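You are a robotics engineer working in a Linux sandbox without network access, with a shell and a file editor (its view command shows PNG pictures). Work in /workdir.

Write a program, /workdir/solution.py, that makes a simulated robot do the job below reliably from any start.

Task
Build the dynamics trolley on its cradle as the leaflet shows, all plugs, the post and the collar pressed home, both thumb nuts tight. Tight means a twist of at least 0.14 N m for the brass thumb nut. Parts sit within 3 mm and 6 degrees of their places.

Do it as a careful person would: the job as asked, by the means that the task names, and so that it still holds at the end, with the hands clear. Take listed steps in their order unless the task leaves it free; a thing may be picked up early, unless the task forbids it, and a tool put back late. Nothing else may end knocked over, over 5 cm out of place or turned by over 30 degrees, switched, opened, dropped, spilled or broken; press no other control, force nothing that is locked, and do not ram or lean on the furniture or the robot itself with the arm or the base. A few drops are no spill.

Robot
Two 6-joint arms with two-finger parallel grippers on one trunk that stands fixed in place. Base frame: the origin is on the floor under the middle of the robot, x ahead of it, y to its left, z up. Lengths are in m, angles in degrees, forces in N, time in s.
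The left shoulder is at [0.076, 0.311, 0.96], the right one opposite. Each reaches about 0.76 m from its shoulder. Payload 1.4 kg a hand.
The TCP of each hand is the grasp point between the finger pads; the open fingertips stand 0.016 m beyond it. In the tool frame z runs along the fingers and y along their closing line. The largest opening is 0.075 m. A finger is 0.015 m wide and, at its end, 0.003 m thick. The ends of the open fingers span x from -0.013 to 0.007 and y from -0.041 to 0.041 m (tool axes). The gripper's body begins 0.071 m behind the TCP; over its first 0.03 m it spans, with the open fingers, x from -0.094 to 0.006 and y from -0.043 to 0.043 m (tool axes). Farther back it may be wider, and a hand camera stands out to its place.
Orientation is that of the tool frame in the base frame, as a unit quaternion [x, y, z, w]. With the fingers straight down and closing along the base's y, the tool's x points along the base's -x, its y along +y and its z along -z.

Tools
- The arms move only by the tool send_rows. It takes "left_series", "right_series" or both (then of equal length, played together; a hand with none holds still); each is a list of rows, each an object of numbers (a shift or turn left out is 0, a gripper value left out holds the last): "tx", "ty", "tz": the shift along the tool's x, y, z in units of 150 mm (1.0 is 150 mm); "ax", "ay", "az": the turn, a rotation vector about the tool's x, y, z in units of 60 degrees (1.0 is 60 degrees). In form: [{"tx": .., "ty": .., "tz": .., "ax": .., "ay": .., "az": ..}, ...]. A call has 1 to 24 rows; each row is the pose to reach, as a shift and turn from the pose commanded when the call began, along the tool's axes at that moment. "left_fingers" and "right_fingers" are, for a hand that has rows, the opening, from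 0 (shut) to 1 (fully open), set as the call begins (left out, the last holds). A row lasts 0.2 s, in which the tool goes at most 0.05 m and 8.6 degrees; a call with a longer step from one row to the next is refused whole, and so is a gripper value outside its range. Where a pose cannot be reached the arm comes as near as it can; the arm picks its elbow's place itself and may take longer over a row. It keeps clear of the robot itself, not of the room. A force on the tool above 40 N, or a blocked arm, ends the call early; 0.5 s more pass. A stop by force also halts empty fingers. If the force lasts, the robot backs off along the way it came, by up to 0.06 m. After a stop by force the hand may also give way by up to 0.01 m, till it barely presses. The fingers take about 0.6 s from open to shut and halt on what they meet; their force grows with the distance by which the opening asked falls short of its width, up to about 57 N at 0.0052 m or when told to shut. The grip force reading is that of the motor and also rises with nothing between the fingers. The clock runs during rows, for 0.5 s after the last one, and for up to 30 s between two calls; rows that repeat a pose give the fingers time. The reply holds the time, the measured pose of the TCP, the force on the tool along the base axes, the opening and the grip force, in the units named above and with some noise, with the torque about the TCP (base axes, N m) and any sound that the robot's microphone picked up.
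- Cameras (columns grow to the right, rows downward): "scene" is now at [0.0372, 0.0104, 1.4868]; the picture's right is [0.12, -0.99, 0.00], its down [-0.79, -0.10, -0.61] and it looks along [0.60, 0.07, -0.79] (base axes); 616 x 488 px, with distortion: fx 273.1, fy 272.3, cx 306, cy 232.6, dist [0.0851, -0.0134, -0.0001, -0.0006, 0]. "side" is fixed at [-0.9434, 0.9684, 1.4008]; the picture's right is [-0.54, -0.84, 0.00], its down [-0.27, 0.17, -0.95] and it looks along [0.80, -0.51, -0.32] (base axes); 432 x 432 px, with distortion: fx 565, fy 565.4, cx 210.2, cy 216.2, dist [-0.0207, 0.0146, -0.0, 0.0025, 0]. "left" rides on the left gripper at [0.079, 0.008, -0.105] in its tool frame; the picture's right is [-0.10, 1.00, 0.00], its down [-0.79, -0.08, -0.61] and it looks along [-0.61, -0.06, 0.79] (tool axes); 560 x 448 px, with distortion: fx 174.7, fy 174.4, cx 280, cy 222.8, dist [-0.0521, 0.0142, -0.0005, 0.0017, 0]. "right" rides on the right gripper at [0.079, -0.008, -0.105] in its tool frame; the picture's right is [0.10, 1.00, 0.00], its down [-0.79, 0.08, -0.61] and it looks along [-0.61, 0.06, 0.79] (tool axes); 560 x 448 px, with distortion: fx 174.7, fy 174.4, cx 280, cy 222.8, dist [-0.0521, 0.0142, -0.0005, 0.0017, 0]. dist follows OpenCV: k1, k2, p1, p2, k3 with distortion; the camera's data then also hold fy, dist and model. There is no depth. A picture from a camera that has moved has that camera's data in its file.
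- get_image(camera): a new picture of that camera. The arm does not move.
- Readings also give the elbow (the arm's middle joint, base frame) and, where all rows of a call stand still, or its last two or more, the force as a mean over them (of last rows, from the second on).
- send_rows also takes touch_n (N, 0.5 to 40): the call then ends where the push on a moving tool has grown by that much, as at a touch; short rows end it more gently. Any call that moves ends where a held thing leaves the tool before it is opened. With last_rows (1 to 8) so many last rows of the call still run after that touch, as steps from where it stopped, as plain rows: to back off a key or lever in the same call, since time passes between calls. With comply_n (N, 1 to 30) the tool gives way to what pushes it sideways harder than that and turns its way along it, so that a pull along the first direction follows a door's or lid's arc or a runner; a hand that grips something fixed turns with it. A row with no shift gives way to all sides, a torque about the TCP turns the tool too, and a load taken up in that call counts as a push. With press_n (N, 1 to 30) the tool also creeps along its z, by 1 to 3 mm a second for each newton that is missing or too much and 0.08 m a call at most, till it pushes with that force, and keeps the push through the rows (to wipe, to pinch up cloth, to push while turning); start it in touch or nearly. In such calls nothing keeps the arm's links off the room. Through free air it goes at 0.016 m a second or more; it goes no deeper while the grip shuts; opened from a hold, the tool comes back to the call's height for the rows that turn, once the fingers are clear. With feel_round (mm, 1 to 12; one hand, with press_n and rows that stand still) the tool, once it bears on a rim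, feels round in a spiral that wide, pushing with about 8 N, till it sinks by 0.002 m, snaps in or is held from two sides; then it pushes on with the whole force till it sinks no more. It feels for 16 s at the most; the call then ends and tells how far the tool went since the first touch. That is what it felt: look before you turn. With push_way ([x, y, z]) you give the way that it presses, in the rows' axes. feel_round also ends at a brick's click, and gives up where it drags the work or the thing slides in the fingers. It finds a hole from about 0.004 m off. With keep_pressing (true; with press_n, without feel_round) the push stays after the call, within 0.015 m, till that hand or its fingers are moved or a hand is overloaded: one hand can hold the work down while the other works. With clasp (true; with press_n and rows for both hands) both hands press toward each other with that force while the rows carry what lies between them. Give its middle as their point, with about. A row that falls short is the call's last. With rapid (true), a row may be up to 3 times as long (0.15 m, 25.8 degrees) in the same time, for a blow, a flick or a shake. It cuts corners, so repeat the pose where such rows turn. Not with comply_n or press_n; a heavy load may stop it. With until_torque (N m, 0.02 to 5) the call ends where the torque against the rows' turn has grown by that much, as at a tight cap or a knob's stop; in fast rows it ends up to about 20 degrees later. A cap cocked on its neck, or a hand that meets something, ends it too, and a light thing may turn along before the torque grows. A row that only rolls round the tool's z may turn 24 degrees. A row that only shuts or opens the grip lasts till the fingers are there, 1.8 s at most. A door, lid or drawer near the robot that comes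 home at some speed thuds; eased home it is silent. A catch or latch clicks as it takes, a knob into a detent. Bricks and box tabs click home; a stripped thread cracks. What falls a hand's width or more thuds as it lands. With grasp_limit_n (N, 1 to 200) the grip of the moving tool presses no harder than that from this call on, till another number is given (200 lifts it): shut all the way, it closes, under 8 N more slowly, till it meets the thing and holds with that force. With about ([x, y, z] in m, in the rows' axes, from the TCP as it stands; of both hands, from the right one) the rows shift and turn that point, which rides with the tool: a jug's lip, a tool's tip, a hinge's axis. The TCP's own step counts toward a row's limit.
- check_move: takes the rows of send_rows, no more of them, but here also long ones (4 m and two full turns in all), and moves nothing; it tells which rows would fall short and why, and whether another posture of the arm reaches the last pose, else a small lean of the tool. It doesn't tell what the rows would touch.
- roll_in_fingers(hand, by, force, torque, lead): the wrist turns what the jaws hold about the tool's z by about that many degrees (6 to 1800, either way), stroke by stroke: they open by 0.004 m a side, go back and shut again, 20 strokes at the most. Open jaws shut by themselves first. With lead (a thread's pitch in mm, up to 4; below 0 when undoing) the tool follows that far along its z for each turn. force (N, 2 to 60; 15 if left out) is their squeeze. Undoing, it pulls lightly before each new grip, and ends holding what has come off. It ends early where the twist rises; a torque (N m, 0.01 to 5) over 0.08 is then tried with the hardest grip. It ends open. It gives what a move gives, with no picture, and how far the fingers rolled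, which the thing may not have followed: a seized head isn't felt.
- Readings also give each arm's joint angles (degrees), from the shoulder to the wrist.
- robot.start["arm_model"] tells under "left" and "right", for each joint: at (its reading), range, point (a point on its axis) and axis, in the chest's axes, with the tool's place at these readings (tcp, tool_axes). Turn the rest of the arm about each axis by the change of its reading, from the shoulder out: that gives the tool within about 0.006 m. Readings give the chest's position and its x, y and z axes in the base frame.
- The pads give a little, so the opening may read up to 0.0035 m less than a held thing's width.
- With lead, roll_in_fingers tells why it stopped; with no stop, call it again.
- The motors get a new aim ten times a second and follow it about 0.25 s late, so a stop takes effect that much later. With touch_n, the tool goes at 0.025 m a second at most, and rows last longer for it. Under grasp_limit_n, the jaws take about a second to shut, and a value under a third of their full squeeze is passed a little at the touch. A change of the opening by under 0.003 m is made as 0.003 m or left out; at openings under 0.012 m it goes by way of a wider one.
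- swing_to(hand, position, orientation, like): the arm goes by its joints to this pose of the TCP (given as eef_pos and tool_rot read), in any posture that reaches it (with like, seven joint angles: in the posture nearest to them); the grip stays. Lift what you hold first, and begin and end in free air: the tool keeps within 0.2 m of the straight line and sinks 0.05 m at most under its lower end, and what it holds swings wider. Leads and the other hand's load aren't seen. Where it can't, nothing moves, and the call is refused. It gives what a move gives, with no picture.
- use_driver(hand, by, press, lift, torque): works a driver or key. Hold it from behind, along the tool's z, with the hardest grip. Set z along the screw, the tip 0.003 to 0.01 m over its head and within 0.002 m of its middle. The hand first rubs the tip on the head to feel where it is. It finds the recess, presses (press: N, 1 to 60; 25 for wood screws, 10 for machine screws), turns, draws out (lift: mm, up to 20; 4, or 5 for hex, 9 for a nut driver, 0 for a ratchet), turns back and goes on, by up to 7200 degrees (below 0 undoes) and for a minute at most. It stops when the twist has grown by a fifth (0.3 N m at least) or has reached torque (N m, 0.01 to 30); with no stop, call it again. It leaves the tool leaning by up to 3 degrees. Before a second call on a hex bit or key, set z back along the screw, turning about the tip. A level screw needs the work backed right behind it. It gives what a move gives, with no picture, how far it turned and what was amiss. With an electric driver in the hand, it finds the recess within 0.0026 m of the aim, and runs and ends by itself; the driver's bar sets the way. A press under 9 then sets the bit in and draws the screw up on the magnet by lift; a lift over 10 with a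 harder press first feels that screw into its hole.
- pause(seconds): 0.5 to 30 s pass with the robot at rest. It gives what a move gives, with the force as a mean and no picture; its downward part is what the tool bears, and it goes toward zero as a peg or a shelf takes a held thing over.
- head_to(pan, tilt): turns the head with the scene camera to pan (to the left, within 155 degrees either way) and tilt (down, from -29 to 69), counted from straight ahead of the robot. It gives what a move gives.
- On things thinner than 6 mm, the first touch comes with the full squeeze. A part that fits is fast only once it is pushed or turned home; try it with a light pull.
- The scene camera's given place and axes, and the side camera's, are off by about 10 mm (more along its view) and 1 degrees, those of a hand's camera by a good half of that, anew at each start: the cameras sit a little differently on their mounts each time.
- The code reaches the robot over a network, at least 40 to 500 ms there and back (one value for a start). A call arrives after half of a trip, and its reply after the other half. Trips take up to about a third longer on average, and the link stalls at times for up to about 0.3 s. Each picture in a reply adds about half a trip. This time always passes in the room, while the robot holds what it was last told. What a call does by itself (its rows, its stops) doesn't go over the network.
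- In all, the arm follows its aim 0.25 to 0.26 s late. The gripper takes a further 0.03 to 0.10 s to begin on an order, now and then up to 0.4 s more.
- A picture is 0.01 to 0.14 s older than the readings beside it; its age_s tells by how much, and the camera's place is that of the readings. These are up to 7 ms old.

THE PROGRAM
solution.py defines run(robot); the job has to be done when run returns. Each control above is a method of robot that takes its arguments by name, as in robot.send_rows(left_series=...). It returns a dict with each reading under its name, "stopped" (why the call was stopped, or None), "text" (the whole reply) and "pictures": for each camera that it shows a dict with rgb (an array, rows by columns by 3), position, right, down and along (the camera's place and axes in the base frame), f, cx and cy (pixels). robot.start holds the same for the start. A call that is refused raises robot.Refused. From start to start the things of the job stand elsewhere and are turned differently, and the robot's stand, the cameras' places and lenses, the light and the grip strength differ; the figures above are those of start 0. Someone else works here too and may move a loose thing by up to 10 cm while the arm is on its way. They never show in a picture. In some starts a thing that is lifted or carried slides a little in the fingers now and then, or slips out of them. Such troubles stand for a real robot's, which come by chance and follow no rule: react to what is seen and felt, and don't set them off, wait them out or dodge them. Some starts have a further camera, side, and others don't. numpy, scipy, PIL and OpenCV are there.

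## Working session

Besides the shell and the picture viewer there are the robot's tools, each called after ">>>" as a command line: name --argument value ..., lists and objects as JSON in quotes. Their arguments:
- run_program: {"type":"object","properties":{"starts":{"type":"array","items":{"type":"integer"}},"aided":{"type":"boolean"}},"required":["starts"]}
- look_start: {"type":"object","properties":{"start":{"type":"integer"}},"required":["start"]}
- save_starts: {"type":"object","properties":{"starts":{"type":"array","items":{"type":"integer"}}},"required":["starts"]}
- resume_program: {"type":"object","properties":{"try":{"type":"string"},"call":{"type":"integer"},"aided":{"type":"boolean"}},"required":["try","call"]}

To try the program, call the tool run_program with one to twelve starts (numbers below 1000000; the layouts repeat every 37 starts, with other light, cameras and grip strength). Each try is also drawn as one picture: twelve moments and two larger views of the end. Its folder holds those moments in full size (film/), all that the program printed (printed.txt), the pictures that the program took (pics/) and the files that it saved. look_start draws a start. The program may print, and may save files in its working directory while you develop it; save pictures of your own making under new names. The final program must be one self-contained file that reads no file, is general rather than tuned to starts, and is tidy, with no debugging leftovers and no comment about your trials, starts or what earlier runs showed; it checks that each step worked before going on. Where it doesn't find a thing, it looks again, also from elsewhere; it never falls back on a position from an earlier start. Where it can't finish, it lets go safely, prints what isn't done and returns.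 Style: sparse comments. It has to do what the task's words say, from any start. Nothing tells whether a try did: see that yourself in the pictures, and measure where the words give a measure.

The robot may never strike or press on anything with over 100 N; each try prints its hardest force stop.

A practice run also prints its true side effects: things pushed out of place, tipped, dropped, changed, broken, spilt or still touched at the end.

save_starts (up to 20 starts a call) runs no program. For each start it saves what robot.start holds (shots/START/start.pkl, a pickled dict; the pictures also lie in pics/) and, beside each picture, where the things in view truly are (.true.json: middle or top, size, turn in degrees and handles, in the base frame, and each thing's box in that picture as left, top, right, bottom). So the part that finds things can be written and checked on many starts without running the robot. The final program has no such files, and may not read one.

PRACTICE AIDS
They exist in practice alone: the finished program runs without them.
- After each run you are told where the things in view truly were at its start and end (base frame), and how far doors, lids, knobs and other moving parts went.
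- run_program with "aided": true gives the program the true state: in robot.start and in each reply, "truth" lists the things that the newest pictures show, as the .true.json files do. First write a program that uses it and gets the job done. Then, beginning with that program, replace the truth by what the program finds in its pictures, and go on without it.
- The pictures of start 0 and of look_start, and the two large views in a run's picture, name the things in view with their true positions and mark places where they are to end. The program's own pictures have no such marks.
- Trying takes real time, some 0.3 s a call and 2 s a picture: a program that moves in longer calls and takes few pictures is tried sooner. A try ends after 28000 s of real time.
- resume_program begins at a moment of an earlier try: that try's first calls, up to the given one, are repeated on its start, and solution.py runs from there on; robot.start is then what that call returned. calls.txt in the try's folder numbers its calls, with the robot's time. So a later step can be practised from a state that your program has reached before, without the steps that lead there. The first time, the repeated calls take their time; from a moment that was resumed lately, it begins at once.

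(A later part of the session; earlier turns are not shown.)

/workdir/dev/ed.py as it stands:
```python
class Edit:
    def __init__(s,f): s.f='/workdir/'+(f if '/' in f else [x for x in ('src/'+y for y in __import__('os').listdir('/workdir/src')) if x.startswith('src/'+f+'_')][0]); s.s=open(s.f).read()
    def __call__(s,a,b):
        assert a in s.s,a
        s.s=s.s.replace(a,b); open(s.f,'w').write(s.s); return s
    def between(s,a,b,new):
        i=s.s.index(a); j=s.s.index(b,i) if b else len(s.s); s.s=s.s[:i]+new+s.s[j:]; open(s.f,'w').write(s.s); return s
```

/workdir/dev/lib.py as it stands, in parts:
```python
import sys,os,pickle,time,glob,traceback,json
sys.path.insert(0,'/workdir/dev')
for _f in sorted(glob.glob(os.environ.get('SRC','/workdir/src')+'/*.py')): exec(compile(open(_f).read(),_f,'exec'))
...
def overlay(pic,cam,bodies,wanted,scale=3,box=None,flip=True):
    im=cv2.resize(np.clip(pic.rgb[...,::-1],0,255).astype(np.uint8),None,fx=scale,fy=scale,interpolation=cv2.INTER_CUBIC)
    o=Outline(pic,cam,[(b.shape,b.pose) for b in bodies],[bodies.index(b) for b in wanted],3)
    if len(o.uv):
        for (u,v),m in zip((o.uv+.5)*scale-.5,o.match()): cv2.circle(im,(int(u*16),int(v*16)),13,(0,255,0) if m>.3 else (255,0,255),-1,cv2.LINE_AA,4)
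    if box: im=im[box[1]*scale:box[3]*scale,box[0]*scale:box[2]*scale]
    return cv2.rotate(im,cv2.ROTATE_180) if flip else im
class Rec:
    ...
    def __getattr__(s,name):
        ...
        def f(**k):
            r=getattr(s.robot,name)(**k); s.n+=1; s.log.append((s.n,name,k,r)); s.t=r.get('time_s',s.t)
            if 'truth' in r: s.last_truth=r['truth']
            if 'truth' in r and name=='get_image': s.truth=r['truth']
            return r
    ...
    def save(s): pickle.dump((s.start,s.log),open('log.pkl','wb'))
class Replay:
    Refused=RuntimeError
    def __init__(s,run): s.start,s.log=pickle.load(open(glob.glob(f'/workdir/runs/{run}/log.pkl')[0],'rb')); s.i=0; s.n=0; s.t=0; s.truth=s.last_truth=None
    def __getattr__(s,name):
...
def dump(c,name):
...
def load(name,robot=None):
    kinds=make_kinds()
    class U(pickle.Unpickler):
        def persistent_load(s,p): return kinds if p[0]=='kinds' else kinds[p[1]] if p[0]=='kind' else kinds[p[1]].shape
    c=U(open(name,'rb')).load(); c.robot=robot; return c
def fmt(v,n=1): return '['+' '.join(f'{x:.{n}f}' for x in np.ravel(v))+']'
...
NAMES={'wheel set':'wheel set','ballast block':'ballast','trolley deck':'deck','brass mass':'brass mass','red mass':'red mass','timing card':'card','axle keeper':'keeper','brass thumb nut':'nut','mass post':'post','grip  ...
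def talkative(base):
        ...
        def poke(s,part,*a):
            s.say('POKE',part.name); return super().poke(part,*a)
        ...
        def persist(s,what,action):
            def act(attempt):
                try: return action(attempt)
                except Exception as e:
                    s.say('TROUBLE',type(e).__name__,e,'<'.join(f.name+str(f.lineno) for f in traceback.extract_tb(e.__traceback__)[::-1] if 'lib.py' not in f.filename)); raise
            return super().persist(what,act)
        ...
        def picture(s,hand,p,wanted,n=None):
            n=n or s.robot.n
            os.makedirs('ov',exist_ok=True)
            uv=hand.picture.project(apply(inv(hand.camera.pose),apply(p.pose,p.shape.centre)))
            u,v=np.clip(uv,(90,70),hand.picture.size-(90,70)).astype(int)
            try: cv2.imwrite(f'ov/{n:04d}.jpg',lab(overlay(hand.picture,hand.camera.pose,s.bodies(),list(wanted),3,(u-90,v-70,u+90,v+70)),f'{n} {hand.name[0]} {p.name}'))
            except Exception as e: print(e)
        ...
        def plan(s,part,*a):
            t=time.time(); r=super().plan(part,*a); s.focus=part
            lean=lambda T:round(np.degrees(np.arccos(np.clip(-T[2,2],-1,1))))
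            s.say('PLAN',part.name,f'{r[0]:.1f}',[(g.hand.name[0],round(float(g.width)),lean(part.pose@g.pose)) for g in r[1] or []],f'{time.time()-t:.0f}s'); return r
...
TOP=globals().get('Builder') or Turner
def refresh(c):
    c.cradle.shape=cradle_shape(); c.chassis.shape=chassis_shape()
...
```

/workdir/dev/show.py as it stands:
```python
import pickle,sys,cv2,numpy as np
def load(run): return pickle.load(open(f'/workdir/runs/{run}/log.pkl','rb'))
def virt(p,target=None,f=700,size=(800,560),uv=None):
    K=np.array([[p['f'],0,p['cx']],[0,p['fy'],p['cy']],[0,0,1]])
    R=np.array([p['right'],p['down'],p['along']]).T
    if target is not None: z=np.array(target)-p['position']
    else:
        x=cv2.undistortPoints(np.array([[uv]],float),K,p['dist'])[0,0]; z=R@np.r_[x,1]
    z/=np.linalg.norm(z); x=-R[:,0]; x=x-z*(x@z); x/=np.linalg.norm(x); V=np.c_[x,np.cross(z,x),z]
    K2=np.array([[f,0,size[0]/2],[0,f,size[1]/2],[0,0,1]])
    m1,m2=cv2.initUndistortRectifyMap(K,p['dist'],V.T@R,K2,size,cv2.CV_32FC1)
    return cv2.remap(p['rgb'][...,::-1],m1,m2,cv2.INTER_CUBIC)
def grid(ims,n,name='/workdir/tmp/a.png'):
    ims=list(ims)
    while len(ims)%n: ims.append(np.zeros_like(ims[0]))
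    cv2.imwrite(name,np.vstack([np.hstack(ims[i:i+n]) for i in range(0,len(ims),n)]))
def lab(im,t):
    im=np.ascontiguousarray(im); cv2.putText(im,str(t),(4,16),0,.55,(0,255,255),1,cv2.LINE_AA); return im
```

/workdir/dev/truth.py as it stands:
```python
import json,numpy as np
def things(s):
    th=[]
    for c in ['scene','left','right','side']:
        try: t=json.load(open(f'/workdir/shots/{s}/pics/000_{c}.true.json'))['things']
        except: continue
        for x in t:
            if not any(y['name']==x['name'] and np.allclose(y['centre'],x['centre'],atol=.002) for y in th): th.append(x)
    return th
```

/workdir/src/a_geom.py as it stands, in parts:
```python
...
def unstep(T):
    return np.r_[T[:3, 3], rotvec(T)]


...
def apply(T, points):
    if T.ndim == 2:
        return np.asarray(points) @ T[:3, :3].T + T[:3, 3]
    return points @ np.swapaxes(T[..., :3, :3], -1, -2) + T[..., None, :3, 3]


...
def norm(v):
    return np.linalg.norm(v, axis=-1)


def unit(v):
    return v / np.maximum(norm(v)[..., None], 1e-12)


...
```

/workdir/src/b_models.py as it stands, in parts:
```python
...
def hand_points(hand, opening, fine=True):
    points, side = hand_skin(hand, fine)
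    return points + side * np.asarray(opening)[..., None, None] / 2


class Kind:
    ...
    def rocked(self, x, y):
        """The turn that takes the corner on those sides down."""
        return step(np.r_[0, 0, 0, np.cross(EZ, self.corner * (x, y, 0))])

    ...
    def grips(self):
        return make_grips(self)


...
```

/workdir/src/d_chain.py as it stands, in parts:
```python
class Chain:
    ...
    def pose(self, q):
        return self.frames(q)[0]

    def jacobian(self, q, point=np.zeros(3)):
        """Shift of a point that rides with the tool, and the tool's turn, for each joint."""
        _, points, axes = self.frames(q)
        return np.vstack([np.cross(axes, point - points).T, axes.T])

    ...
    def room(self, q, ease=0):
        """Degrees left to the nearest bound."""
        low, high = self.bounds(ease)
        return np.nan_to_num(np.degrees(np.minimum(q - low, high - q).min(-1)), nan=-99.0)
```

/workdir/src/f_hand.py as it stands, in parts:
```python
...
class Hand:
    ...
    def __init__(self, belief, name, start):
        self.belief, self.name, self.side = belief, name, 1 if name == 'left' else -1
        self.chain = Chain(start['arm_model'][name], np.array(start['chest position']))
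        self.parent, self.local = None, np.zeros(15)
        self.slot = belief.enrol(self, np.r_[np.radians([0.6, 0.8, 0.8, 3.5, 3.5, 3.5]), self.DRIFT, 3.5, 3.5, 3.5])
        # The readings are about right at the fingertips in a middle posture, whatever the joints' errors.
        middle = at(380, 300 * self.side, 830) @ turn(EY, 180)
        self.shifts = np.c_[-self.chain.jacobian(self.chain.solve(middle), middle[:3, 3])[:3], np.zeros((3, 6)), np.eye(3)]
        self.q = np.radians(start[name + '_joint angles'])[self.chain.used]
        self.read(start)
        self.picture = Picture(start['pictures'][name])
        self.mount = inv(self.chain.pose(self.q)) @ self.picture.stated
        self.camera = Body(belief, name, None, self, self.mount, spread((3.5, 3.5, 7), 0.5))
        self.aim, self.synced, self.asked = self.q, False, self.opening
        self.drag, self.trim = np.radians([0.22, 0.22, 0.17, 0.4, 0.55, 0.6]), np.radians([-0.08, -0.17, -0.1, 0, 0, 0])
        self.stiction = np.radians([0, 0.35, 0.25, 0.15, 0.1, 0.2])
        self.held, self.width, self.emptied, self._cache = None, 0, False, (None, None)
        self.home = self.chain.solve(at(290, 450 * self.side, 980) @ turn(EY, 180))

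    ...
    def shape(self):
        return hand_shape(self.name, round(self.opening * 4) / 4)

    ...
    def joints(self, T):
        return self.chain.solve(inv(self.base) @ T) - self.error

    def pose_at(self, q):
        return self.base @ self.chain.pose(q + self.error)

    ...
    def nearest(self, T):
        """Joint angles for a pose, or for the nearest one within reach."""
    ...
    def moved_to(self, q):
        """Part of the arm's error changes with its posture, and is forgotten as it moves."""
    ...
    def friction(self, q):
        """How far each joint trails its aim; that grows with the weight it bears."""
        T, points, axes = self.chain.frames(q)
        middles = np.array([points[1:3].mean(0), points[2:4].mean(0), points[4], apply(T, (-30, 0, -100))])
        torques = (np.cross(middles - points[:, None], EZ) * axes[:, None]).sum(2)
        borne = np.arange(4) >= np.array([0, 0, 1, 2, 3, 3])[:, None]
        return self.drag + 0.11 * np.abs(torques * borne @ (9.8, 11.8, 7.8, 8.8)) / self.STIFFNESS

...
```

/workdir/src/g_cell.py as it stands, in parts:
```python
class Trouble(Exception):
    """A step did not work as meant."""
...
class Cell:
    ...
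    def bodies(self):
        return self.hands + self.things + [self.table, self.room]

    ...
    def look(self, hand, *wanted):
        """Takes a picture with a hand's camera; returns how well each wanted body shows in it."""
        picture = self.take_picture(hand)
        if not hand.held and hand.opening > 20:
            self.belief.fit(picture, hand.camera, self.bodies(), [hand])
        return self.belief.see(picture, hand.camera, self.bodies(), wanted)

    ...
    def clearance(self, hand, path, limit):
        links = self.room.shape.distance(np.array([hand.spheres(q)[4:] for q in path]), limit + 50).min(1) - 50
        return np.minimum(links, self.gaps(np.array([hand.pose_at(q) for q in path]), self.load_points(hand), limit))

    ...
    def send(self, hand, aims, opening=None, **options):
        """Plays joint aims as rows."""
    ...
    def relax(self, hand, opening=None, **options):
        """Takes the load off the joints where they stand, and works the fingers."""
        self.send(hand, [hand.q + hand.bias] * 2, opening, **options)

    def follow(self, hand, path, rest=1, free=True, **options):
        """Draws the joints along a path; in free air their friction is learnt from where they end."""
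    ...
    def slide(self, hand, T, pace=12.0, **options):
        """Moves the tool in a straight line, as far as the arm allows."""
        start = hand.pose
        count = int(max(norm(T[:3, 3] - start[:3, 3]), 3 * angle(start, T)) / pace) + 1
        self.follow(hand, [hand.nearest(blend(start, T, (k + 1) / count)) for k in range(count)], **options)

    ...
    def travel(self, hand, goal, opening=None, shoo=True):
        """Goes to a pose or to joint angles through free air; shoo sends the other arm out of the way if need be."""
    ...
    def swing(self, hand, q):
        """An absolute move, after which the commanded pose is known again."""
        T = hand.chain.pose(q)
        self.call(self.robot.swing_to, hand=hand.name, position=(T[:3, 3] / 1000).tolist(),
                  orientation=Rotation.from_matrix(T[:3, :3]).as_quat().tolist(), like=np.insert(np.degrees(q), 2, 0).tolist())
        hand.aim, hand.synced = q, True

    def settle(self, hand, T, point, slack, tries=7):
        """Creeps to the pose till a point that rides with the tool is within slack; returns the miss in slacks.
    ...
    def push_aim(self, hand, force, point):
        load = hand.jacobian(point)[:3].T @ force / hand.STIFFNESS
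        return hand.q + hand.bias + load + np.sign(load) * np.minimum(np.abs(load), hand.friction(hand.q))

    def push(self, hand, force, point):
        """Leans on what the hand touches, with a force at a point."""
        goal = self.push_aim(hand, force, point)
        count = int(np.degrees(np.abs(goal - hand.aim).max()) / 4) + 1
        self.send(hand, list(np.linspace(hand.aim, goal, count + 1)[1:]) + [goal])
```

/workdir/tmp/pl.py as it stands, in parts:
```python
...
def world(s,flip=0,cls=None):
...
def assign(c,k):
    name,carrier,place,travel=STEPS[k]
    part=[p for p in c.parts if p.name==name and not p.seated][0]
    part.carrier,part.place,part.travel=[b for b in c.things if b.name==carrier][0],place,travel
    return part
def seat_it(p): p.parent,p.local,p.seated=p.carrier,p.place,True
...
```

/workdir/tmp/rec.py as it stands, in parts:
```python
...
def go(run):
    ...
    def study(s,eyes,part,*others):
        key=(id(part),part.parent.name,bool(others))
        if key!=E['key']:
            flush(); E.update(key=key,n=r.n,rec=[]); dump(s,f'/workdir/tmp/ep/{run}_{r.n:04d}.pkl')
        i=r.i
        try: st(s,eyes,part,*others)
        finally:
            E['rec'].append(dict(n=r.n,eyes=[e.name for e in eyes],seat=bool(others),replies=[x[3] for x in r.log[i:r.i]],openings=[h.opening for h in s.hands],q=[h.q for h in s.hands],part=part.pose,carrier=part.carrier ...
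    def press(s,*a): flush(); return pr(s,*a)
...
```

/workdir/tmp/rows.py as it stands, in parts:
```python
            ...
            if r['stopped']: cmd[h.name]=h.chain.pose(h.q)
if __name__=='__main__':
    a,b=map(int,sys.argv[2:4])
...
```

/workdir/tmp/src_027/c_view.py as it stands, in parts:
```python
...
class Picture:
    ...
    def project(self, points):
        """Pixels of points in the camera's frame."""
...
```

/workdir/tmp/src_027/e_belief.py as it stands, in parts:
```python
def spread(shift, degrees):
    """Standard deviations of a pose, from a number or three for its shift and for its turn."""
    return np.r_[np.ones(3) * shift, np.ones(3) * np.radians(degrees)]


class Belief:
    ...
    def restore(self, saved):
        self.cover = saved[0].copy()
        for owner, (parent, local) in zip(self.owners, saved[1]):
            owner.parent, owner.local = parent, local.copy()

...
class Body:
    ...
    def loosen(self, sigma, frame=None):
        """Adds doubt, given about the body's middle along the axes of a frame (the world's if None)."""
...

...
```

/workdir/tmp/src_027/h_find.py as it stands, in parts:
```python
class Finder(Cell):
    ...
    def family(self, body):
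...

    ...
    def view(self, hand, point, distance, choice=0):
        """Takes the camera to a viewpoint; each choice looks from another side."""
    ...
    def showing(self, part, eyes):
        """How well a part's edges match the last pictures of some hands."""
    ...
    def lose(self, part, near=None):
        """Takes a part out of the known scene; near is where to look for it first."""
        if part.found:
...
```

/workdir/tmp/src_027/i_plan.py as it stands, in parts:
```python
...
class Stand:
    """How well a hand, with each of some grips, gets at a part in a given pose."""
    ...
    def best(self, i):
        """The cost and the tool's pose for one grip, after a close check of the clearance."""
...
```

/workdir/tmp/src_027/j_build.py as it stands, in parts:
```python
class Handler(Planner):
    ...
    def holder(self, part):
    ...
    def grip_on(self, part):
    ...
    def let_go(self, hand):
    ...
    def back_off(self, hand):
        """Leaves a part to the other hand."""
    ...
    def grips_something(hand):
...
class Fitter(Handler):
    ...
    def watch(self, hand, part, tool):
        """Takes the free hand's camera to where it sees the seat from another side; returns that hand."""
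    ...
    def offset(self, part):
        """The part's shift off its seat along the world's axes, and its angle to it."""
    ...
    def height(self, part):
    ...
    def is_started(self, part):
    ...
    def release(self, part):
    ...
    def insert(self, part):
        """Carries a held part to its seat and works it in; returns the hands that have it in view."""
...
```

View /workdir/start0/pics/000_side.png

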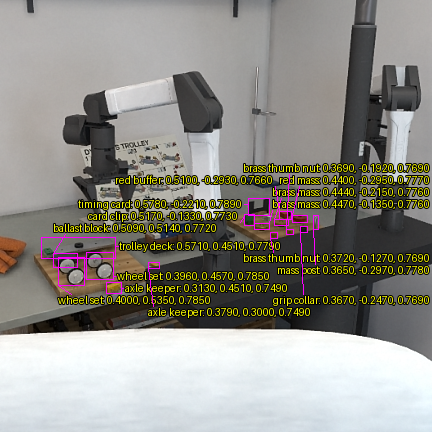

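```bash
cd /workdir && cat > tmp/e2.py <<'EOF'
from ed import Edit
i=Edit('i')
i.between("        lean = np.degrees(np.arccos(np.clip(-self.tools","        self.checked =",'''        lean = np.degrees(np.arccos(np.clip(-self.tools[..., 2, 2], -1, 1)))
        q = np.nan_to_num(np.degrees(hand.joints(self.tools)))
        # A leaning tool and a stretched arm both make the hand soft and clumsy.
        costs = strain * ((lean / 40) ** 2 + 0.006 * np.maximum(60 - q[..., 2], 0) ** 2) + np.abs(q[..., 5]) / 300
        costs += 0.12 * np.maximum(16 - room, 0) + np.maximum(5 - room, 0)
        self.costs, self.room = np.where((room > -2) & (lean < 82), costs, np.inf), room
        i, s = np.nonzero(self.costs < np.inf)
        if len(i):
            gaps = cell.gaps(self.tools[i, s], hand_points(hand.name, widths[i] + PLAY, False), 5, [part])
            self.costs[i, s] += np.where(gaps > 0, 0.1 * (5 - gaps), np.inf)
''')
i("0.1 * (5 - gap) ** 2 if gap > 1 else np.inf","0.1 * (5 - gap) ** 2 + 6 * max(1.3 - gap, 0) if gap > 0 else np.inf")
EOF
PYTHONPATH=dev python3 tmp/e2.py && cat > tmp/pl2.py <<'EOF'
import sys; sys.path.insert(0,'/workdir/tmp')
from pl import *
def desc2(c,part,seat,chain):
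    if chain is None: return 'NONE'
    lean=lambda T:round(np.degrees(np.arccos(np.clip(-T[2,2],-1,1))))
    g=chain[-1]; S=Stand(c,g.hand,part,seat,g.pose[None],np.array([g.width]),part.travel+10,1); T=S.best(0)[1]
    P=part.pose@chain[0].pose
    return f"{lean(P)}e{np.degrees(chain[0].hand.joints(P)[2]):.0f}"+''.join(f"{g.hand.name[0].upper()}" for g in chain)+f"{lean(T)}e{np.degrees(g.hand.joints(T)[2]):.0f}"
only=list(map(int,sys.argv[1].split(','))) if sys.argv[1]!='all' else range(17)
for s in map(int,sys.argv[2:]):
    c=world(s,0); out=[]; t=time.time()
    for k in range(17):
        part=assign(c,k)
        if k in only:
            cost,chain=c.plan(part); out.append(f"{part.name[:4]}{'_' if part.parent is c.table else ''}:{desc2(c,part,part.carrier.pose@part.place,chain)}/{cost:.0f}")
        seat_it(part)
    print(s,c.cradle.pose[:2,3].round(-1).astype(int),' '.join(out),round(time.time()-t),flush=True)
EOF
timeout 560 python3 tmp/pl2.py all 2 9 14 16 33 0 7
```

```text
2 [590  50] whee:10e89L50e51/4 whee:5e84L10e56/2 ball:40e77L40e74/3 keep:50e123L50e63/6 keep:30e118L30e71/3 tow :20e79RLRL20e57/16 buff:30e97R30e59/4 deck:50e62L50e89/6 nut:30e52L30e62/4 nut:40e143R40e64/4 post:50e140R50e67/4 bras:50e67L50e89/5 bras:50e135R50e71/5 red :50e137R50e70/4 clip:50e108RL60e113/11 coll:50e144R50e68/5 card:NONE/inf 38
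9 [590   0] whee:42e140L42e64/5 whee:10e109L25e60/2 ball:40e109L40e61/4 keep:60e146L60e60/7 keep_:50e79RL30e62/11 tow :20e71RLRL50e102/17 buff:30e83R30e70/4 deck:40e84L40e61/5 nut:50e143R50e70/4 nut:30e130R30e53/3 post:40e132R40e60/3 bras:40e122R40e65/4 bras:40e120R40e64/4 red :40e115R40e62/3 clip:60e122R60e56/8 coll:40e138R40e61/4 card:NONE/inf 17
14 [590  50] whee:20e56L50e51/4 whee:5e92L10e57/2 ball:40e85L40e74/3 keep:50e130L50e63/6 keep:30e124L30e71/3 tow :30e76RLRL20e58/16 buff:30e70R30e60/4 deck:40e61L40e68/5 nut:40e48L40e82/4 nut:40e131R40e64/4 post:50e135R50e67/4 bras:50e121R50e70/5 bras:50e121R50e71/5 red :50e118R50e70/4 clip:50e100RL60e114/11 coll:50e139R50e68/5 card:NONE/inf 16
16 [590   0] whee:40e126L42e64/5 whee:5e93L25e60/2 ball:50e100L50e77/4 keep:60e137L60e60/7 keep:30e123L30e61/3 tow :20e61RLRL50e101/17 buff:30e75R30e70/4 deck:40e56L40e61/5 nut:50e143R50e70/4 nut:30e125R30e53/3 post:40e127R40e59/3 bras:40e117R40e65/4 bras:40e115R40e64/4 red :40e109R40e62/3 clip:60e117R60e56/8 coll:40e133R40e61/4 card:NONE/inf 14
33 [590 -50] whee:0e73LR10e56/5 whee:0e101L45e58/3 ball:50e114L50e61/5 keep:60e42R60e111/9 keep_:30e57LR50e65/16 tow :50e115R50e54/6 buff:20e65R20e57/4 deck:50e88L50e66/6 nut:40e142R40e63/4 nut:30e129R30e62/3 post:40e132R40e71/3 bras:40e123R40e75/4 bras:40e121R40e75/4 red :40e115R40e73/3 clip:50e113R50e58/4 coll:40e138R40e72/4 card:NONE/inf 10
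0 [540 100] whee:10e77L25e58/2 whee:0e86L0e71/1 ball:20e77L20e67/2 keep_:40e99L50e94/6 keep_:10e128LRL40e64/20 tow :50e81RL40e60/11 buff:20e78R20e53/3 deck:20e59L20e62/4 nut:10e53L10e60/3 nut:40e144R40e70/4 post:40e143R40e52/4 bras:30e59L30e84/3 bras:40e138R40e57/4 red :40e141R40e55/4 clip:50e51L50e117/4 coll:40e144R40e51/5 card:30e43RL40e57/8 19
7 [440  50] whee:5e106L10e63/1 whee:0e137L0e70/1 ball:10e100L10e76/1 keep_:0e123LR0e61/6 keep_:50e73RL20e98/9 tow :40e107R40e53/4 buff:0e108R0e70/1 deck:0e83L0e63/1 nut:30e141R30e69/3 nut:0e134R0e61/2 post:20e143R20e62/2 bras:20e133R20e66/2 bras:20e138R20e65/3 red :20e139R20e64/2 clip:40e110R40e60/3 coll:20e144R20e61/3 card:40e82R40e64/3 14
```

```bash
cd /workdir && awk '/PLAN post/{f=1} f' runs/027_start33/log.txt | cut -c1-150 | head -70; echo; awk '/PLAN post/{f=1} /DONE 10/{f=0} f' runs/027_start0/log.txt | cut -c1-150 | tail -42
```

```text
#1031 2074s PLAN post 2.1 [('r', 11, 31)] 1s
#1033 2082s   look r board 0.75 post 0.41
#1035 2085s   look r board 0.76 post 0.40
#1041 2095s   settle 1.27 in 4
#1042 2096s   closed 10.9/11.2 [-1.4 0.4 -0.3][-0.1 -0.6 0.1]
#1043 2096s   look r board 0.79 post 0.55
#1050 2116s   locate rl 0.48 moved [-1.4 -0.1 0.7][3.3 1.9 -0.7] T[-1.4 0.7 -0.2]/1 
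#1053 2121s   locate rl 0.43 moved [-0.1 -0.0 0.2][-0.2 0.6 -0.1] T[-1.8 0.5 -0.4]/3 
#1059 2132s   settle 3.17 in 6
#1059 2132s   ready [-1.6 0.3 13.6]1 T[-1.5 0.5 13.0]/3 F[-3 -1 -1]
#1060 2134s   sunk [-1.6 0.6 10.6]2 T[-1.5 1.5 11.0]/3 F[-5 -3 1]
#1062 2137s   pushed True [-0.2 -0.8 6.3]2 T[-0.5 1.5 6.0]/3 F[-4 -3 -2]
#1062 2137s ENTER post (0, 2.5) True lean 29 2
#1064 2141s   press [0 0 -11] [-3.6 -1.3 0.5]1 T[-1.5 1.5 5.0]/3 F[-4 -3 14] [-4 -3 14]
#1065 2142s   press [0 0 -15] [-6.0 -2.0 -3.4]2 T[-1.5 1.5 5.0]/3 F[-1 -0 22] [-1 -0 22]
#1066 2144s   press [0 0 -19] [-8.1 -1.9 -9.1]2 T[-1.5 1.5 5.0]/3 F[-3 -1 26] [-3 -1 26]
#1067 2145s    TEXT right hand out of reach, approached as far as the arm can: row 1 (row 1: the arm would meet the other arm; short by 0.012 m and 2.
#1067 2145s TROUBLE Trouble the right arm fell short send132<push261<press336<push_home312<insert235<bring34<fit90
Fitting the post, attempt 1: the right arm fell short.
#1068 2146s    TEXT left hand out of reach, approached as far as the arm can: row 1 (row 1: the arm would meet the other arm; short by 0.009 m and 1.0
Fitting the post, attempt 2: the left arm fell short.
#1079 2174s   look r cradle 0.48 post 0.65
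#1081 2178s   look r cradle 0.51 post 0.29
#1081 2178s PLAN post 2.5 [('r', 11, 33)] 1s
#1084 2187s   look r cradle 0.63 post 0.35
#1086 2190s   look r cradle 0.60 post 0.00
#1089 2196s   settle 1.84 in 3
#1094 2204s   closed 11.2/11.2 [3.1 -4.7 -6.9][0.9 1.1 -2.6]
#1095 2204s   TRUTH brass thumb nut [-9 -1 5] [0.58, -0.103, 0.822] -133.0 11
#1095 2204s   TRUTH mass post [-10 -0 5] [0.577, -0.053, 0.843] -121.0 12
#1095 2204s   look r cradle 0.55 post 0.00
#1101 2224s   TRUTH wheel set [-34 2 10] [0.556, 0.04, 0.796] -86.0 56
#1101 2224s   TRUTH ballast block [-20 2 7] [0.57, -0.048, 0.795] 99.0 1
#1101 2224s   TRUTH trolley deck [-19 3 6] [0.571, -0.048, 0.818] -81.0 1
#1101 2224s   TRUTH brass thumb nut [-28 2 7] [0.562, 0.004, 0.825] -159.0 1
#1101 2224s   TRUTH axle keeper [-34 2 10] [0.556, 0.04, 0.801] -81.0 3
#1101 2224s   TRUTH brass thumb nut [-10 3 6] [0.579, -0.099, 0.823] -124.0 1
#1101 2224s   TRUTH mass post [-6 -5 5] [0.586, -0.059, 0.87] -53.0 9
#1102 2224s   TRUTH brass thumb nut [-28 2 7] [0.562, 0.004, 0.825] -159.0 1
#1102 2224s   TRUTH brass thumb nut [-10 3 6] [0.579, -0.099, 0.823] -124.0 1
#1102 2224s   locate rl 0.41 moved [0.2 -4.1 1.6][-1.6 -1.1 -0.2] T[-5.1 -0.9 5.6]/9 
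#1104 2229s   TRUTH brass thumb nut [-28 2 7] [0.562, 0.004, 0.825] -159.0 1
#1104 2229s   TRUTH brass thumb nut [-10 3 6] [0.579, -0.099, 0.823] -124.0 1
#1105 2229s   TRUTH brass thumb nut [-28 2 7] [0.562, 0.004, 0.825] -159.0 1
#1105 2229s   TRUTH brass thumb nut [-10 3 6] [0.579, -0.099, 0.823] -124.0 1
#1105 2229s   locate rl 0.37 moved [0.0 0.0 0.0][0.2 -0.8 -0.6] T[-1.2 -6.1 7.9]/9 
#1111 2242s   ready [1.8 0.8 19.4]1 T[-0.4 -4.5 26.1]/8 F[1 1 0]
#1112 2244s   sunk [-3.3 -1.6 4.1]0 T[-4.4 -6.5 11.1]/7 F[-6 -4 0]
#1112 2244s ENTER post (0, 2.5) True lean 27 2
#1113 2246s   press [0 0 -11] [-4.1 -3.9 -1.2]1 T[-2.4 -7.5 10.1]/7 F[-1 -1 15] [-1 -1 15]
#1114 2247s   press [0 0 -15] [-6.0 -5.4 -4.9]2 T[-2.4 -7.5 10.1]/7 F[-2 -1 20] [-2 -1 20]
#1115 2249s   press [0 0 -19] [-7.1 -6.1 -8.3]2 T[-2.4 -7.5 10.1]/7 F[0 2 26] [0 2 26]
#1116 2250s   press [0 0 -22] [-8.4 -6.4 -13.0]3 T[-2.4 -7.5 10.1]/7 F[1 2 29] [1 2 29]
#1117 2251s    TEXT right hand out of reach, approached as far as the arm can: row 1 (row 1: the arm would meet the other arm; short by 0.005 m and 1.
#1117 2251s TROUBLE Trouble the right arm fell short send132<push261<press336<push_home312<insert235<bring34<fit90
Fitting the post, attempt 3: the right arm fell short.
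#1123 2264s PLAN post 1.0 [('r', 11, 27)] 0s
#1127 2269s   TRUTH brass thumb nut [-26 1 8] [0.564, 0.003, 0.826] -159.0 3
#1128 2269s   locate rl 0.32 moved [0.0 -0.1 0.1][2.6 -0.2 1.6] T[-2.7 -2.7 9.0]/6 
#1131 2275s   locate rl 0.44 moved [-4.3 0.2 -3.7][0.0 2.7 -0.4] T[-2.6 -1.2 9.4]/8 
#1137 2287s   settle 1.23 in 6
#1137 2287s   ready [1.4 0.3 19.8]1 T[-0.4 -1.5 29.1]/9 F[-4 -3 -2]
#1138 2289s   sunk [-1.0 -0.7 6.7]2 T[-2.4 -1.5 17.1]/8 F[-6 -4 0]
#1138 2289s ENTER post (0, 2.5) True lean 28 2
#1140 2292s   press [0 0 -11] [-2.2 -1.7 -4.2]0 T[-1.4 -1.5 10.1]/10 F[-2 -1 14] [-2 -1 14]
#1141 2294s   press [0 0 -15] [-4.6 -2.6 -8.0]1 T[-1.4 -2.5 10.1]/10 F[-1 -0 22] [-1 -0 22]
#1142 2295s   press [0 0 -19] [-5.9 -2.5 -12.2]1 T[-1.4 -2.5 10.1]/10 F[1 1 26] [1 1 26]
#1143 2297s   press [0 0 -22] [-7.4 -2.5 -16.3]2 T[-1.4 -2.5 10.1]/10 F[2 1 30] [2 1 30]
#1144 2298s   press [3 1 -25] [-7.4 -2.0 -17.4]2 T[-0.4 -2.5 10.1]/10 F[-6 -3 31] [-6 -3 31]
#1145 2300s    TEXT right hand out of reach, approached as far as the arm can: row 1 (row 1: the arm would meet the other arm; short by 0.009 m and 2.

#1104 1924s   settle 1.51 in 6
#1104 1924s   ready [0.2 0.1 16.3]0 T[-2.0 -1.5 17.4]/5 F[2 2 -0]
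#1105 1925s   sunk [-0.8 -0.6 11.6]1 T[-3.0 -1.5 13.4]/5 F[-4 -4 3]
#1107 1928s   pushed False [1.1 -2.3 12.6]0 T[-3.0 -1.5 13.4]/5 F[-2 -2 0]
#1115 1938s   felt False 8 [1.9 4.1 12.5]1 T[-0.0 1.5 14.4]/5 F[-2 -2 3]
#1117 1941s   pushed False [4.6 1.7 13.3]1 T[-0.0 1.5 14.4]/5 F[0 -0 1]
#1117 1941s ENTER post (0, 2.5) False lean 41 2
#1119 1943s   sunk [6.1 3.2 23.1]2 T[1.0 2.5 22.4]/5 F[5 4 -1]
#1121 1943s   locate rl 0.49 moved [-0.5 -0.4 0.1][-0.1 0.5 -0.3] T[-2.7 -0.5 0.6]/5 
#1124 1946s   locate rl 0.37 moved [0.1 0.2 0.2][0.2 -0.4 0.1] T[-2.8 0.1 0.4]/5 
#1130 1957s   settle 2.39 in 6
#1130 1957s   ready [0.1 -1.6 19.2]1 T[-3.0 -2.5 20.4]/5 F[-1 -2 -1]
#1131 1958s   sunk [0.3 -0.9 11.9]1 T[-2.0 -1.5 13.4]/5 F[-5 -5 1]
#1133 1961s   pushed False [0.7 -0.6 12.9]1 T[-2.0 -1.5 13.4]/5 F[2 1 1]
#1141 1970s   felt False 8 [6.1 4.6 12.6]2 T[5.0 1.5 14.4]/6 F[-3 -3 2]
#1143 1973s   pushed False [7.6 3.2 13.6]2 T[5.0 1.5 14.4]/6 F[-3 -3 -1]
#1143 1973s ENTER post (2.5, 5.5) False lean 42 2
#1145 1976s   sunk [9.4 3.5 20.3]3 T[6.0 1.5 19.4]/6 F[4 4 -1]
#1147 1976s   locate rl 0.49 moved [-0.3 -0.3 -0.1][-0.7 0.4 -0.2] T[-2.1 0.2 0.8]/6 
#1150 1979s   locate rl 0.36 moved [0.2 0.2 -0.2][0.3 -0.3 -0.2] T[-2.1 0.1 1.1]/5 
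#1156 1989s   settle 1.26 in 6
#1156 1989s   ready [-0.8 -0.5 19.0]1 T[-4.0 -0.5 19.4]/4 F[2 2 -1]
#1157 1991s   sunk [-0.3 0.2 10.3]0 T[-3.0 0.5 12.4]/4 F[-5 -4 0]
#1159 1994s   pushed True [0.6 -0.4 7.8]0 T[-3.0 0.5 8.4]/4 F[-0 0 0]
#1159 1994s ENTER post (1.5, 3.5) True lean 41 2
#1161 1997s   press [0 0 -11] [-4.1 -0.5 -0.5]1 T[-3.0 0.5 6.4]/4 F[-2 0 17] [-2 0 17]
#1162 1998s   press [0 0 -15] [-6.9 -1.8 -4.4]2 T[-3.0 0.5 6.4]/4 F[-2 -2 20] [-2 -2 20]
#1163 1999s   press [0 0 -19] [-9.4 -2.6 -12.0]2 T[-3.0 0.5 6.4]/4 F[-2 -2 24] [-2 -2 24]
#1164 2001s   press [4 4 -22] [-8.8 -2.0 -12.7]2 T[-3.0 0.5 6.4]/4 F[-5 -6 29] [-5 -6 29]
#1168 2004s   locate rl 0.45 moved [-0.5 -0.1 0.0][0.1 1.4 0.3] T[-2.7 -0.2 0.9]/4 
#1168 2004s HOME post True False [-0.9 0.9 5.5]2 T[-3.0 0.5 6.4]/4 F[-1 -1 -0]
#1171 2010s   look r cradle 0.53
#1172 2010s   look l cradle 0.63
#1172 2010s   locate rl 0.48 moved [0.7 -0.7 -0.2][-3.3 -4.2 -2.5] T[-2.5 -0.2 1.2]/4 
#1172 2010s REVIEW post 0.48 [-0.2 0.2 5.3]3 T[-3.3 0.7 6.4]/4
#1172 2010s POKE post
#1176 2026s   look l cradle 0.46 post 0.48
#1181 2033s   settle 2.26 in 4
#1183 2036s   press [0 -0 -11] [-0.2 0.2 5.3]3 T[-3.3 0.8 5.4]/4 [2 0 17]
#1184 2037s   press [0 -0 -15] [-0.2 0.2 5.3]3 T[-2.3 0.8 4.4]/3 [0 -1 21]
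#1185 2038s    TEXT heard: snap [0.2 0.2 24.4]
#1185 2038s   press [0 -0 -19] [-0.2 0.2 5.3]3 T[-2.3 -0.2 0.4]/1 [0 0 24]
```

```bash
cd /workdir && cat > tmp/e3.py <<'EOF'
from ed import Edit
j=Edit('j')
j.between("    def insert(self, part):","    def poke(",'''    def insert(self, part):
        """Carries a held part to its seat and works it in; returns the hands that have it in view."""
        hand, grip = self.holder(part), self.grip_on(part)
        stand = Stand(self, hand, part, part.carrier.pose @ part.place, grip.pose[None], np.array([grip.width]), part.travel + 10, 1, True)
        cost, tool = stand.best(0)
        if cost == np.inf:
            raise Trouble(f'the {part.name} cannot be set in with this grip')
        part.place = inv(part.carrier.pose) @ tool @ part.local
        self.travel(hand, at(z=part.travel + 17) @ tool)
        eyes = [hand] + self.watch(hand, part, tool)
        # The seat is felt for sideways, at one distance from the shoulder after another.
        outward = unit(((tool @ part.local)[:3, 3] - hand.chain.points[0]) * (1, 1, 0))
        places = np.arange(-4, 4.1, 0.1)
        odds = np.exp(-0.5 * (places / 1.7) ** 2)
        self.study(eyes, part, *self.family(self.cradle))
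        for k in range(8):
            if part.kind.corner.any():
                self.tip_in(part, eyes, 6.5 + k // 2)
            else:
                self.lower(part, eyes if k % 3 == 0 else [], at(*places[odds.argmax()] * outward, ), np.eye(4))
                odds *= 1 - 0.9 * np.exp(-0.5 * ((places - outward @ self.offset(part)[0]) / 0.65) ** 2)
                self.sweep(part)
            if self.has_entered(part):
                if part.kind.pressed:
                    return self.press_home(part)
                if self.lower_home(part):
                    return eyes
            self.lift_off(part)
        raise Trouble(f'the {part.name} does not go in')

    def feelers(self, part, way=(0, 0)):
        """Joint moves that take a held part 1 mm up, to the side and along, each of which can be made while it rests on something."""
        J, joints = self.holder(part).jacobian((part.carrier.pose @ part.place)[:3, 3]), np.eye(6)
        up = joints[1] / J[2, 1]
        options = [(joints[j] - up * J[2, j]) * sign for j in (2, 3) for sign in BOTH]
        along = max((move for move in options if J[:2] @ move @ way >= 0),
                    key=lambda move: norm(J[:2] @ move) / (abs(move[1]) * (1 if move[1] * up[1] < 0 else 4) + 0.1))
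        moves = np.array([up, joints[0] / norm(J[:2, 0]), along / norm(J[:2] @ along)])
        return moves, moves[1:] @ J[:2].T

    def sink(self, part, height):
        """Brings a held part to a height with the shoulder alone, which does not go astray at a touch."""
        hand = self.holder(part)
        change = self.feelers(part)[0][0] * (height - self.height(part))
        self.follow(hand, [hand.q + change / 2, hand.q + change], free=False)

    def lift_off(self, part):
        hand = self.holder(part)
        if self.height(part) < part.travel - 7:
            self.slide(hand, at(z=part.travel - self.height(part)) @ hand.pose, 4, free=False)
        self.sink(part, part.travel + 7 + 4 * part.kind.corner.any())
        part.loosen(spread((0.2, 0.05, 0.2), (0.1, 0.5, 0.1)), hand.pose)

    def lower(self, part, eyes, shift, lean):
        """Lines a part up, shifted and leant against its seat, and lowers it till it bears."""
        hand, up, hover = self.holder(part), self.feelers(part)[0][0], 6 + 2 * part.kind.corner.any()

        def ready():
            touching = at(z=part.travel) @ shift @ part.carrier.pose @ part.place @ lean @ inv(part.local)
            return hand.pose_at(hand.nearest(touching) + hover * up)

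        self.slide(hand, ready(), 5, free=False)
        if eyes:
            self.study(eyes, part, *self.family(self.cradle))
        tool = ready()
        self.settle(hand, tool, (tool @ part.local)[:3, 3], spread((0.55, 0.55, 1.8), 1.0), 6)
        self.sink(part, part.travel - 4.5)

    def has_dropped(self, part):
        return self.height(part) < part.travel - 5

    def sweep(self, part, span=2.8):
        """Bears lightly on a part and draws it to both sides with the first joint alone, till it drops."""
        hand, (moves, ways) = self.holder(part), self.feelers(part)
        bearing = self.push_aim(hand, -2 * EZ, part.pose[:3, 3])
        start = place = ways[0] @ self.offset(part)[0][:2]
        for way in BOTH:
            lead = place + 2.5 * way
            while span - way * place > 0.4 and abs(lead - place) < 11 and not self.has_dropped(part):
                lead += way * np.clip(span - way * place, 1.2, 2.5)
                aim = bearing + (lead - start) * moves[1]
                self.send(hand, [(hand.aim + aim) / 2, aim])
                place = ways[0] @ self.offset(part)[0][:2]

    def tip_in(self, part, eyes, span, strokes=8):
        """Lowers a block with one corner low and draws it from side to side and along, till the walls stop that corner."""
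        hand, seat = self.holder(part), part.carrier.pose @ part.place
        along = self.feelers(part)[1][1]
        ahead = np.copysign(1, along @ seat[:2, :2])
        self.lower(part, eyes, at(*-2.2 * seat[:2, :2] @ ahead), part.kind.rocked(*ahead))
        moves, ways = self.feelers(part, along)
        start, drag, lag = ways[1] @ self.offset(part)[0][:2], 3.0, 0.0
        for k in range(1, strokes + 1):
            if self.height(part) < part.travel - 4.5:
                break
            way = (-1) ** k
            goal = np.array([2.8 * way, start + span * k / strokes])
            gap = goal - ways @ self.offset(part)[0][:2]
            change = np.array([-5, gap[0] + way * drag, max(gap[1] + lag, 0)]) @ moves
            self.send(hand, [hand.q + hand.bias + change + np.sign(change) * hand.friction(hand.q)] * 2)
            gap = goal - ways @ self.offset(part)[0][:2]
            drag, lag = np.clip(drag + 0.6 * way * gap[0], 0, 12), np.clip(lag + 0.6 * gap[1], -2, 8)

    def gauge(self, part):
        """The height of a held part over its seat, from a picture, since a load bends the arm beyond its readings.

        It is infinite if the part is beside the seat."""
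        hand, saved = self.holder(part), self.belief.save()
        hand.loosen()
        self.look(hand, *self.family(self.cradle))
        shift = self.offset(part)[0]
        self.belief.restore(saved)
        return shift[2] if norm(shift[:2]) < 4 + 2 * part.kind.corner.any() else np.inf

    def has_entered(self, part):
        self.push(self.holder(part), -(6 if part.kind.pressed else 2.5) * EZ, part.pose[:3, 3])
        return self.height(part) < part.travel - 2 and self.gauge(part) < part.travel - 2.3

    def slide_home(self, part):
        self.slide(self.holder(part), at(z=-1) @ part.carrier.pose @ part.place @ inv(part.local), 4, free=False)

    def lower_home(self, part):
        """Takes a loose part that has entered down to its seat; returns whether it got there."""
        hand = self.holder(part)
        for again in (False, True):
            self.slide_home(part)
            if again:
                self.sweep(part)
            self.push(hand, -3 * EZ, part.pose[:3, 3])
            if self.gauge(part) < part.kind.falls + 0.5:
                self.relax(hand)
                return True
        return False

    def press_home(self, part):
        hand = self.holder(part)
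        other = self.other(hand)
        if self.height(part) > 7:
            self.slide_home(part)
        if np.abs(other.q - other.home).max() > 0.1:
            self.travel(other, other.home, shoo=False)
        self.press(hand, part, part.pose[:3, 3])
        if not part.snapped:
            part.loosen(spread((0.7, 0.2, 1.5), (0.3, 2, 0.3)), hand.pose)
            self.study([hand], part, *self.family(self.cradle))
            if not self.is_started(part):
                raise Trouble(f'the {part.name} has come out of its seat')
        return [hand]

    def press(self, hand, part, point):
        """Pushes down on a part, ever harder, till it snaps home."""
        outward = unit((point - hand.chain.points[0]) * (1, 1, 0))

        def is_borne(force):
            # The arm counts as blocked when its aim lies too deep; a push that leans outward needs less depth.
            aim = self.push_aim(hand, force, point)
            depth = unstep(inv(hand.chain.pose(hand.q)) @ hand.chain.pose(aim))
            return norm(depth[:3]) < 215 and np.degrees(norm(depth[3:])) < 35 and hand.chain.room(aim, 19) > 1

        with contextlib.suppress(Trouble):
            for size in (11, 15, 19, 22, 25, 28):
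                force = next(filter(is_borne, [size * (slant * outward - EZ) for slant in (0, 0.12, 0.25, -0.15)]), None)
                if force is None or part.snapped or norm(hand.force) > 33:
                    break
                self.push(hand, force, point)
        for size in (1.5, 0):
            self.push(hand, -size * EZ, point)

''')
j("at(*places[odds.argmax()] * outward, )","at(*places[odds.argmax()] * outward)")
j("shift[2] < part.travel - 3\n","shift[2] < part.travel - 2.3\n")
j("ready = hand.pose_at(hand.joints(tool) + 6 * up)","ready = hand.pose_at(hand.nearest(tool) + 6 * up)")
j("tools, room = leans[room > 4], room[room > 4]","tools, room = leans[room > 0], room[room > 0]")
j("costs = 2 * tools[:, 2, 2] - 0.03 * np.minimum(room, 20)","costs = 2 * tools[:, 2, 2] - 0.05 * np.minimum(room, 20)")
j("stand.costs[hand.room(stand.tools) < 10] = np.inf","stand.costs[stand.room < 4] = np.inf")
f=Edit('f')
f('''    def nudge(self, change):
''','''    def loosen(self):
        """Allows for the bending of a loaded arm."""
        own = self.slot.start + np.arange(6, 12)
        self.belief.cover[own, own] += (2.5 * self.DRIFT) ** 2

    def nudge(self, change):
''')
l=Edit('l')
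l("stand.costs[hand.room(stand.tools) < 12] = np.inf","stand.costs[stand.room < 4] = np.inf")
l("part.kind.pressed and self.is_started(part) and attempt < 3:","part.kind.pressed and self.is_started(part):")
l("if grips is None and part.name == 'card':","if part.name == 'card' and (grips is None or grips[0].hand.room(part.pose @ grips[0].pose) < 2):")
l.between("    def withdraw(self):","    def persist(",'''    def come_to_rest(self, hand):
        part = hand.held
        if part and part.parent is not hand:
            hand.held = None
        elif part and not self.grips_something(hand):
            hand.held = None
            self.lose(part, hand.pose[:3, 3])
        self.relax(hand)
        if not hand.synced:
            self.swing(hand, hand.q + hand.bias)

    def get_clear(self, hand):
        other, part = self.other(hand), hand.held
        if not part and other.held and norm(hand.pose[:3, 3] - other.pose[:3, 3]) < 150:
            self.back_off(hand)
        elif part and (part.snapped or part.kind.pressed and self.is_started(part)):
            self.release(part)
        elif self.clearance(hand, [hand.q], 10)[0] < 10:
            if part:
                self.slide(hand, at(z=part.travel + 10) @ hand.pose, 6, free=False)
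            else:
                self.let_go(hand)

    def withdraw(self):
        """Gets both hands into free air, whatever they were doing."""
        loaded_first = sorted(self.hands, key=lambda hand: -norm(hand.aim - hand.q))
        empty_first = sorted(self.hands, key=lambda hand: hand.held is not None)
        for action, hands in ((self.come_to_rest, loaded_first), (self.get_clear, empty_first)):
            for hand in hands:
                with contextlib.suppress(Trouble):
                    action(hand)

''')
EOF
PYTHONPATH=dev python3 tmp/e3.py && cat tmp/o1.txt tmp/o2.txt | grep -v -i warn; ls tmp/ep/*.rec | wc -l; ps aux | grep rec.py | wc -l
```

```text
027_start0 163
027_start9 ended 1341 1341 Trouble fitting the post failed
027_start9 134
027_start23 ended 822 822 Trouble fitting the nut failed
027_start23 108
027_start2 ended 655 655 Trouble tightening the nut failed
027_start2 114
027_start26 ended 424 424 Trouble fitting the deck failed
027_start26 58
027_start16 ended 558 558 Trouble fitting the keeper failed
027_start16 54
  r = _umath_linalg.det(a, signature=signature)
027_start21 ended 1620 1620 Trouble fitting the post failed
027_start21 160
027_start33 ended 1069 1190 AssertionError (1070, 'send_rows', 'swing_to')
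027_start33 107
027_start6 ended 749 749 Trouble fitting the nut failed
027_start6 88
027_start1 ended 545 552 AssertionError (546, 'send_rows', 'swing_to')
027_start1 68
027_start30 ended 554 554 Trouble fitting the tow eye failed
027_start30 91
027_start14 ended 54 54 Trouble fitting the wheel set failed
027_start14 12
178
1
```

```bash
cd /workdir && cat > tmp/ev.py <<'EOF'
"""ev.py NAMES [-v]: reruns study episodes."""
import sys; sys.path.insert(0,'/workdir/dev')
from lib import *
import lib
Dev=talkative(TOP); lib.Dev=Dev
class Fake:
    Refused=RuntimeError; n=t=0; truth=last_truth=None
    def get_image(s,camera):
        r=s.replies.pop(0); assert camera in r['pictures']; s.truth=s.last_truth=r.get('truth'); return r
def index():
    f='/workdir/tmp/ep/index.pkl'
    if not os.path.exists(f):
        out=[]; ends={}
        for g in sorted(glob.glob('/workdir/tmp/ep/*.rec')):
            run=os.path.basename(g)[:-9]; c=load(g[:-4]+'.pkl'); rec=pickle.load(open(g,'rb'))
            if run not in ends: ends[run]=[(x[0],x[3]['truth']) for x in pickle.load(open(f'/workdir/runs/{run}/log.pkl','rb'))[1] if x[1]=='get_image' and 'truth' in x[3]]
            p=c.current; seat=apply(p.carrier.pose@p.place,p.shape.centre); true=None
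            done=[int(l.split()[0][1:]) for l in open(f'/workdir/runs/{run}/log.txt') if ' DONE ' in l or 'STROKES' in l]; done=[n for n in done if n>=rec[-1]['n']]
            if done:
                for n,tr in ends[run]:
                    ts=[np.array(t['centre'])*1000 for t in tr if NAMES.get(t['name'])==p.name and norm(np.array(t['centre'])*1000-seat)<9]
                    if n>=done[0]-(3 if p.name=='nut' else 0) and ts: true=ts[0]; break
            out.append(dict(f=g[:-4],name=p.name,seat=rec[0]['seat'],true=true,n=len(rec)))
        pickle.dump(out,open(f,'wb'))
    return pickle.load(open(f,'rb'))
def episode(e,limit=4):
    r=Fake(); c=load(e['f']+'.pkl',r); refresh(c); p=c.current
    c.say=lambda *a:None; c.picture=lambda *a,**k:None; c.compare=lambda:None
    for rec in pickle.load(open(e['f']+'.rec','rb'))[:limit]:
        r.replies=list(rec['replies']); r.n=rec['n']
        for h,o,q in zip(c.hands,rec['openings'],rec['q']): h.opening=o; h.moved_to(q)
        eyes=[c.hands[HANDS.index(n)] for n in rec['eyes']]; before=p.local.copy(); p.place=rec['place']
        try: c.study(eyes,p,*(c.family(c.cradle) if rec['seat'] else []))
        except Trouble: return
        ts=[t for t in r.truth or [] if NAMES.get(t['name'])==p.name]
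        t=min(ts,key=lambda t:norm(np.array(t['centre'])*1000-p.middle)) if ts else None
        err=tilt=None
        if t and norm(np.array(t['centre'])*1000-p.middle)<20:
            if rec['seat'] and e['true'] is not None: err=(p.middle-apply(p.carrier.pose@p.place,p.shape.centre))-(np.array(t['centre'])*1000-e['true'])
            tilt=(np.degrees(np.arccos(np.clip(p.pose[2,2],-1,1))),t['tilt'])
        yield c,p,eyes,rec,unstep(inv(before)@p.local),err,tilt
if __name__=='__main__':
    names=sys.argv[1].split(','); E=collections.defaultdict(list)
    for e in index():
        if names==['all'] or e['name'] in names:
            out=[]
            for c,p,eyes,rec,moved,err,tilt in episode(e):
                out.append(f"{c.showing(p,eyes):.2f} m{norm(moved[:3]):.1f}/{np.degrees(norm(moved[3:])):.0f}"+(fmt(err) if err is not None else '')+(f' t{tilt[0]:.0f}/{tilt[1]}' if tilt and p.name!='wheel set' else ''))
                if err is not None: E[p.name].append(np.r_[err,tilt[0]-tilt[1] if p.name!='wheel set' else 0])
            if '-v' in sys.argv: print(os.path.basename(e['f'])[9:],e['name'][:5],'S' if e['seat'] else 'H',' | '.join(out),flush=True)
    for k,v in E.items():
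        v=np.array(v); print(k,len(v),'mean',fmt(v.mean(0)),'rms',fmt(np.sqrt((v**2).mean(0)),2),'p90 lat',f'{np.percentile(norm(v[:,:2]),90):.1f}')
EOF
time python3 tmp/ev.py post -v
```

```text
0_1093 post S 0.43 m2.1/4[1.2 -0.0 0.4] t3/2 | 0.45 m0.3/1[1.9 0.3 0.6] t1/5 | 0.50 m0.6/1[1.7 0.1 -0.2] t1/5 | 0.35 m0.2/0[1.9 -0.6 -0.1] t1/5
0_1166 post S 0.45 m0.5/1[1.7 -0.3 -0.5] t1/4
21_1526 post S 0.67 m1.2/3 t2/1 | 0.63 m1.7/3 t1/2 | 0.41 m1.1/3 t3/3 | 0.43 m0.3/0 t1/3
33_1048 post S 0.44 m1.6/4 t3/1 | 0.60 m27.5/32
9_1060 post S 0.55 m1.2/4 t4/2 | 0.46 m0.2/1 t0/5 | 0.47 m0.3/1 t1/5 | 0.55 m0.3/0 t1/5
9_1211 post S 0.41 m0.5/3 t2/8 | 0.53 m0.2/1 t3/8 | 0.54 m0.2/1 t1/11 | 0.57 m0.2/1 t2/13
post 5 mean [1.7 -0.1 0.0 -2.8] rms [1.70 0.33 0.41 3.33] p90 lat 2.0
real	0m40.375s
user	0m57.512s
sys	0m2.239s
```

```bash
cd /workdir && cat > tmp/es.py <<'EOF'
"""es.py NAME SCALE HALF [ids]: shows raw crops + overlays of episodes (first study)."""
from ev import *
name,scale,half=sys.argv[1],int(sys.argv[2]),int(sys.argv[3]); ids=sys.argv[4:]; ims=[]
for e in index():
    key=os.path.basename(e['f'])[9:]
    if e['name']==name and (not ids or key in ids):
        for c,p,eyes,rec,moved,err,tilt in episode(e,1):
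            for eye in eyes:
                u,v=np.clip(eye.picture.project(apply(inv(eye.camera.pose),p.middle)),half,eye.picture.size-half).astype(int); box=(u-half,v-half,u+half,v+half)
                raw=cv2.resize(np.clip(eye.picture.rgb[...,::-1],0,255).astype(np.uint8),None,fx=scale,fy=scale,interpolation=cv2.INTER_CUBIC)[box[1]*scale:box[3]*scale,box[0]*scale:box[2]*scale]
                if os.environ.get('RAW','1')=='1': ims.append(lab(cv2.rotate(raw,cv2.ROTATE_180),key))
                if os.environ.get('OV','1')=='1': ims.append(lab(overlay(eye.picture,eye.camera.pose,c.bodies(),[p],scale,box),f'{key} {c.showing(p,[eye]):.2f}'))
grid(ims,int(os.environ.get('COLS',4)))
EOF
cd tmp && python3 es.py post 4 50 0_1093 21_1526 33_1048 9_1060
```

```text
(no output)
```

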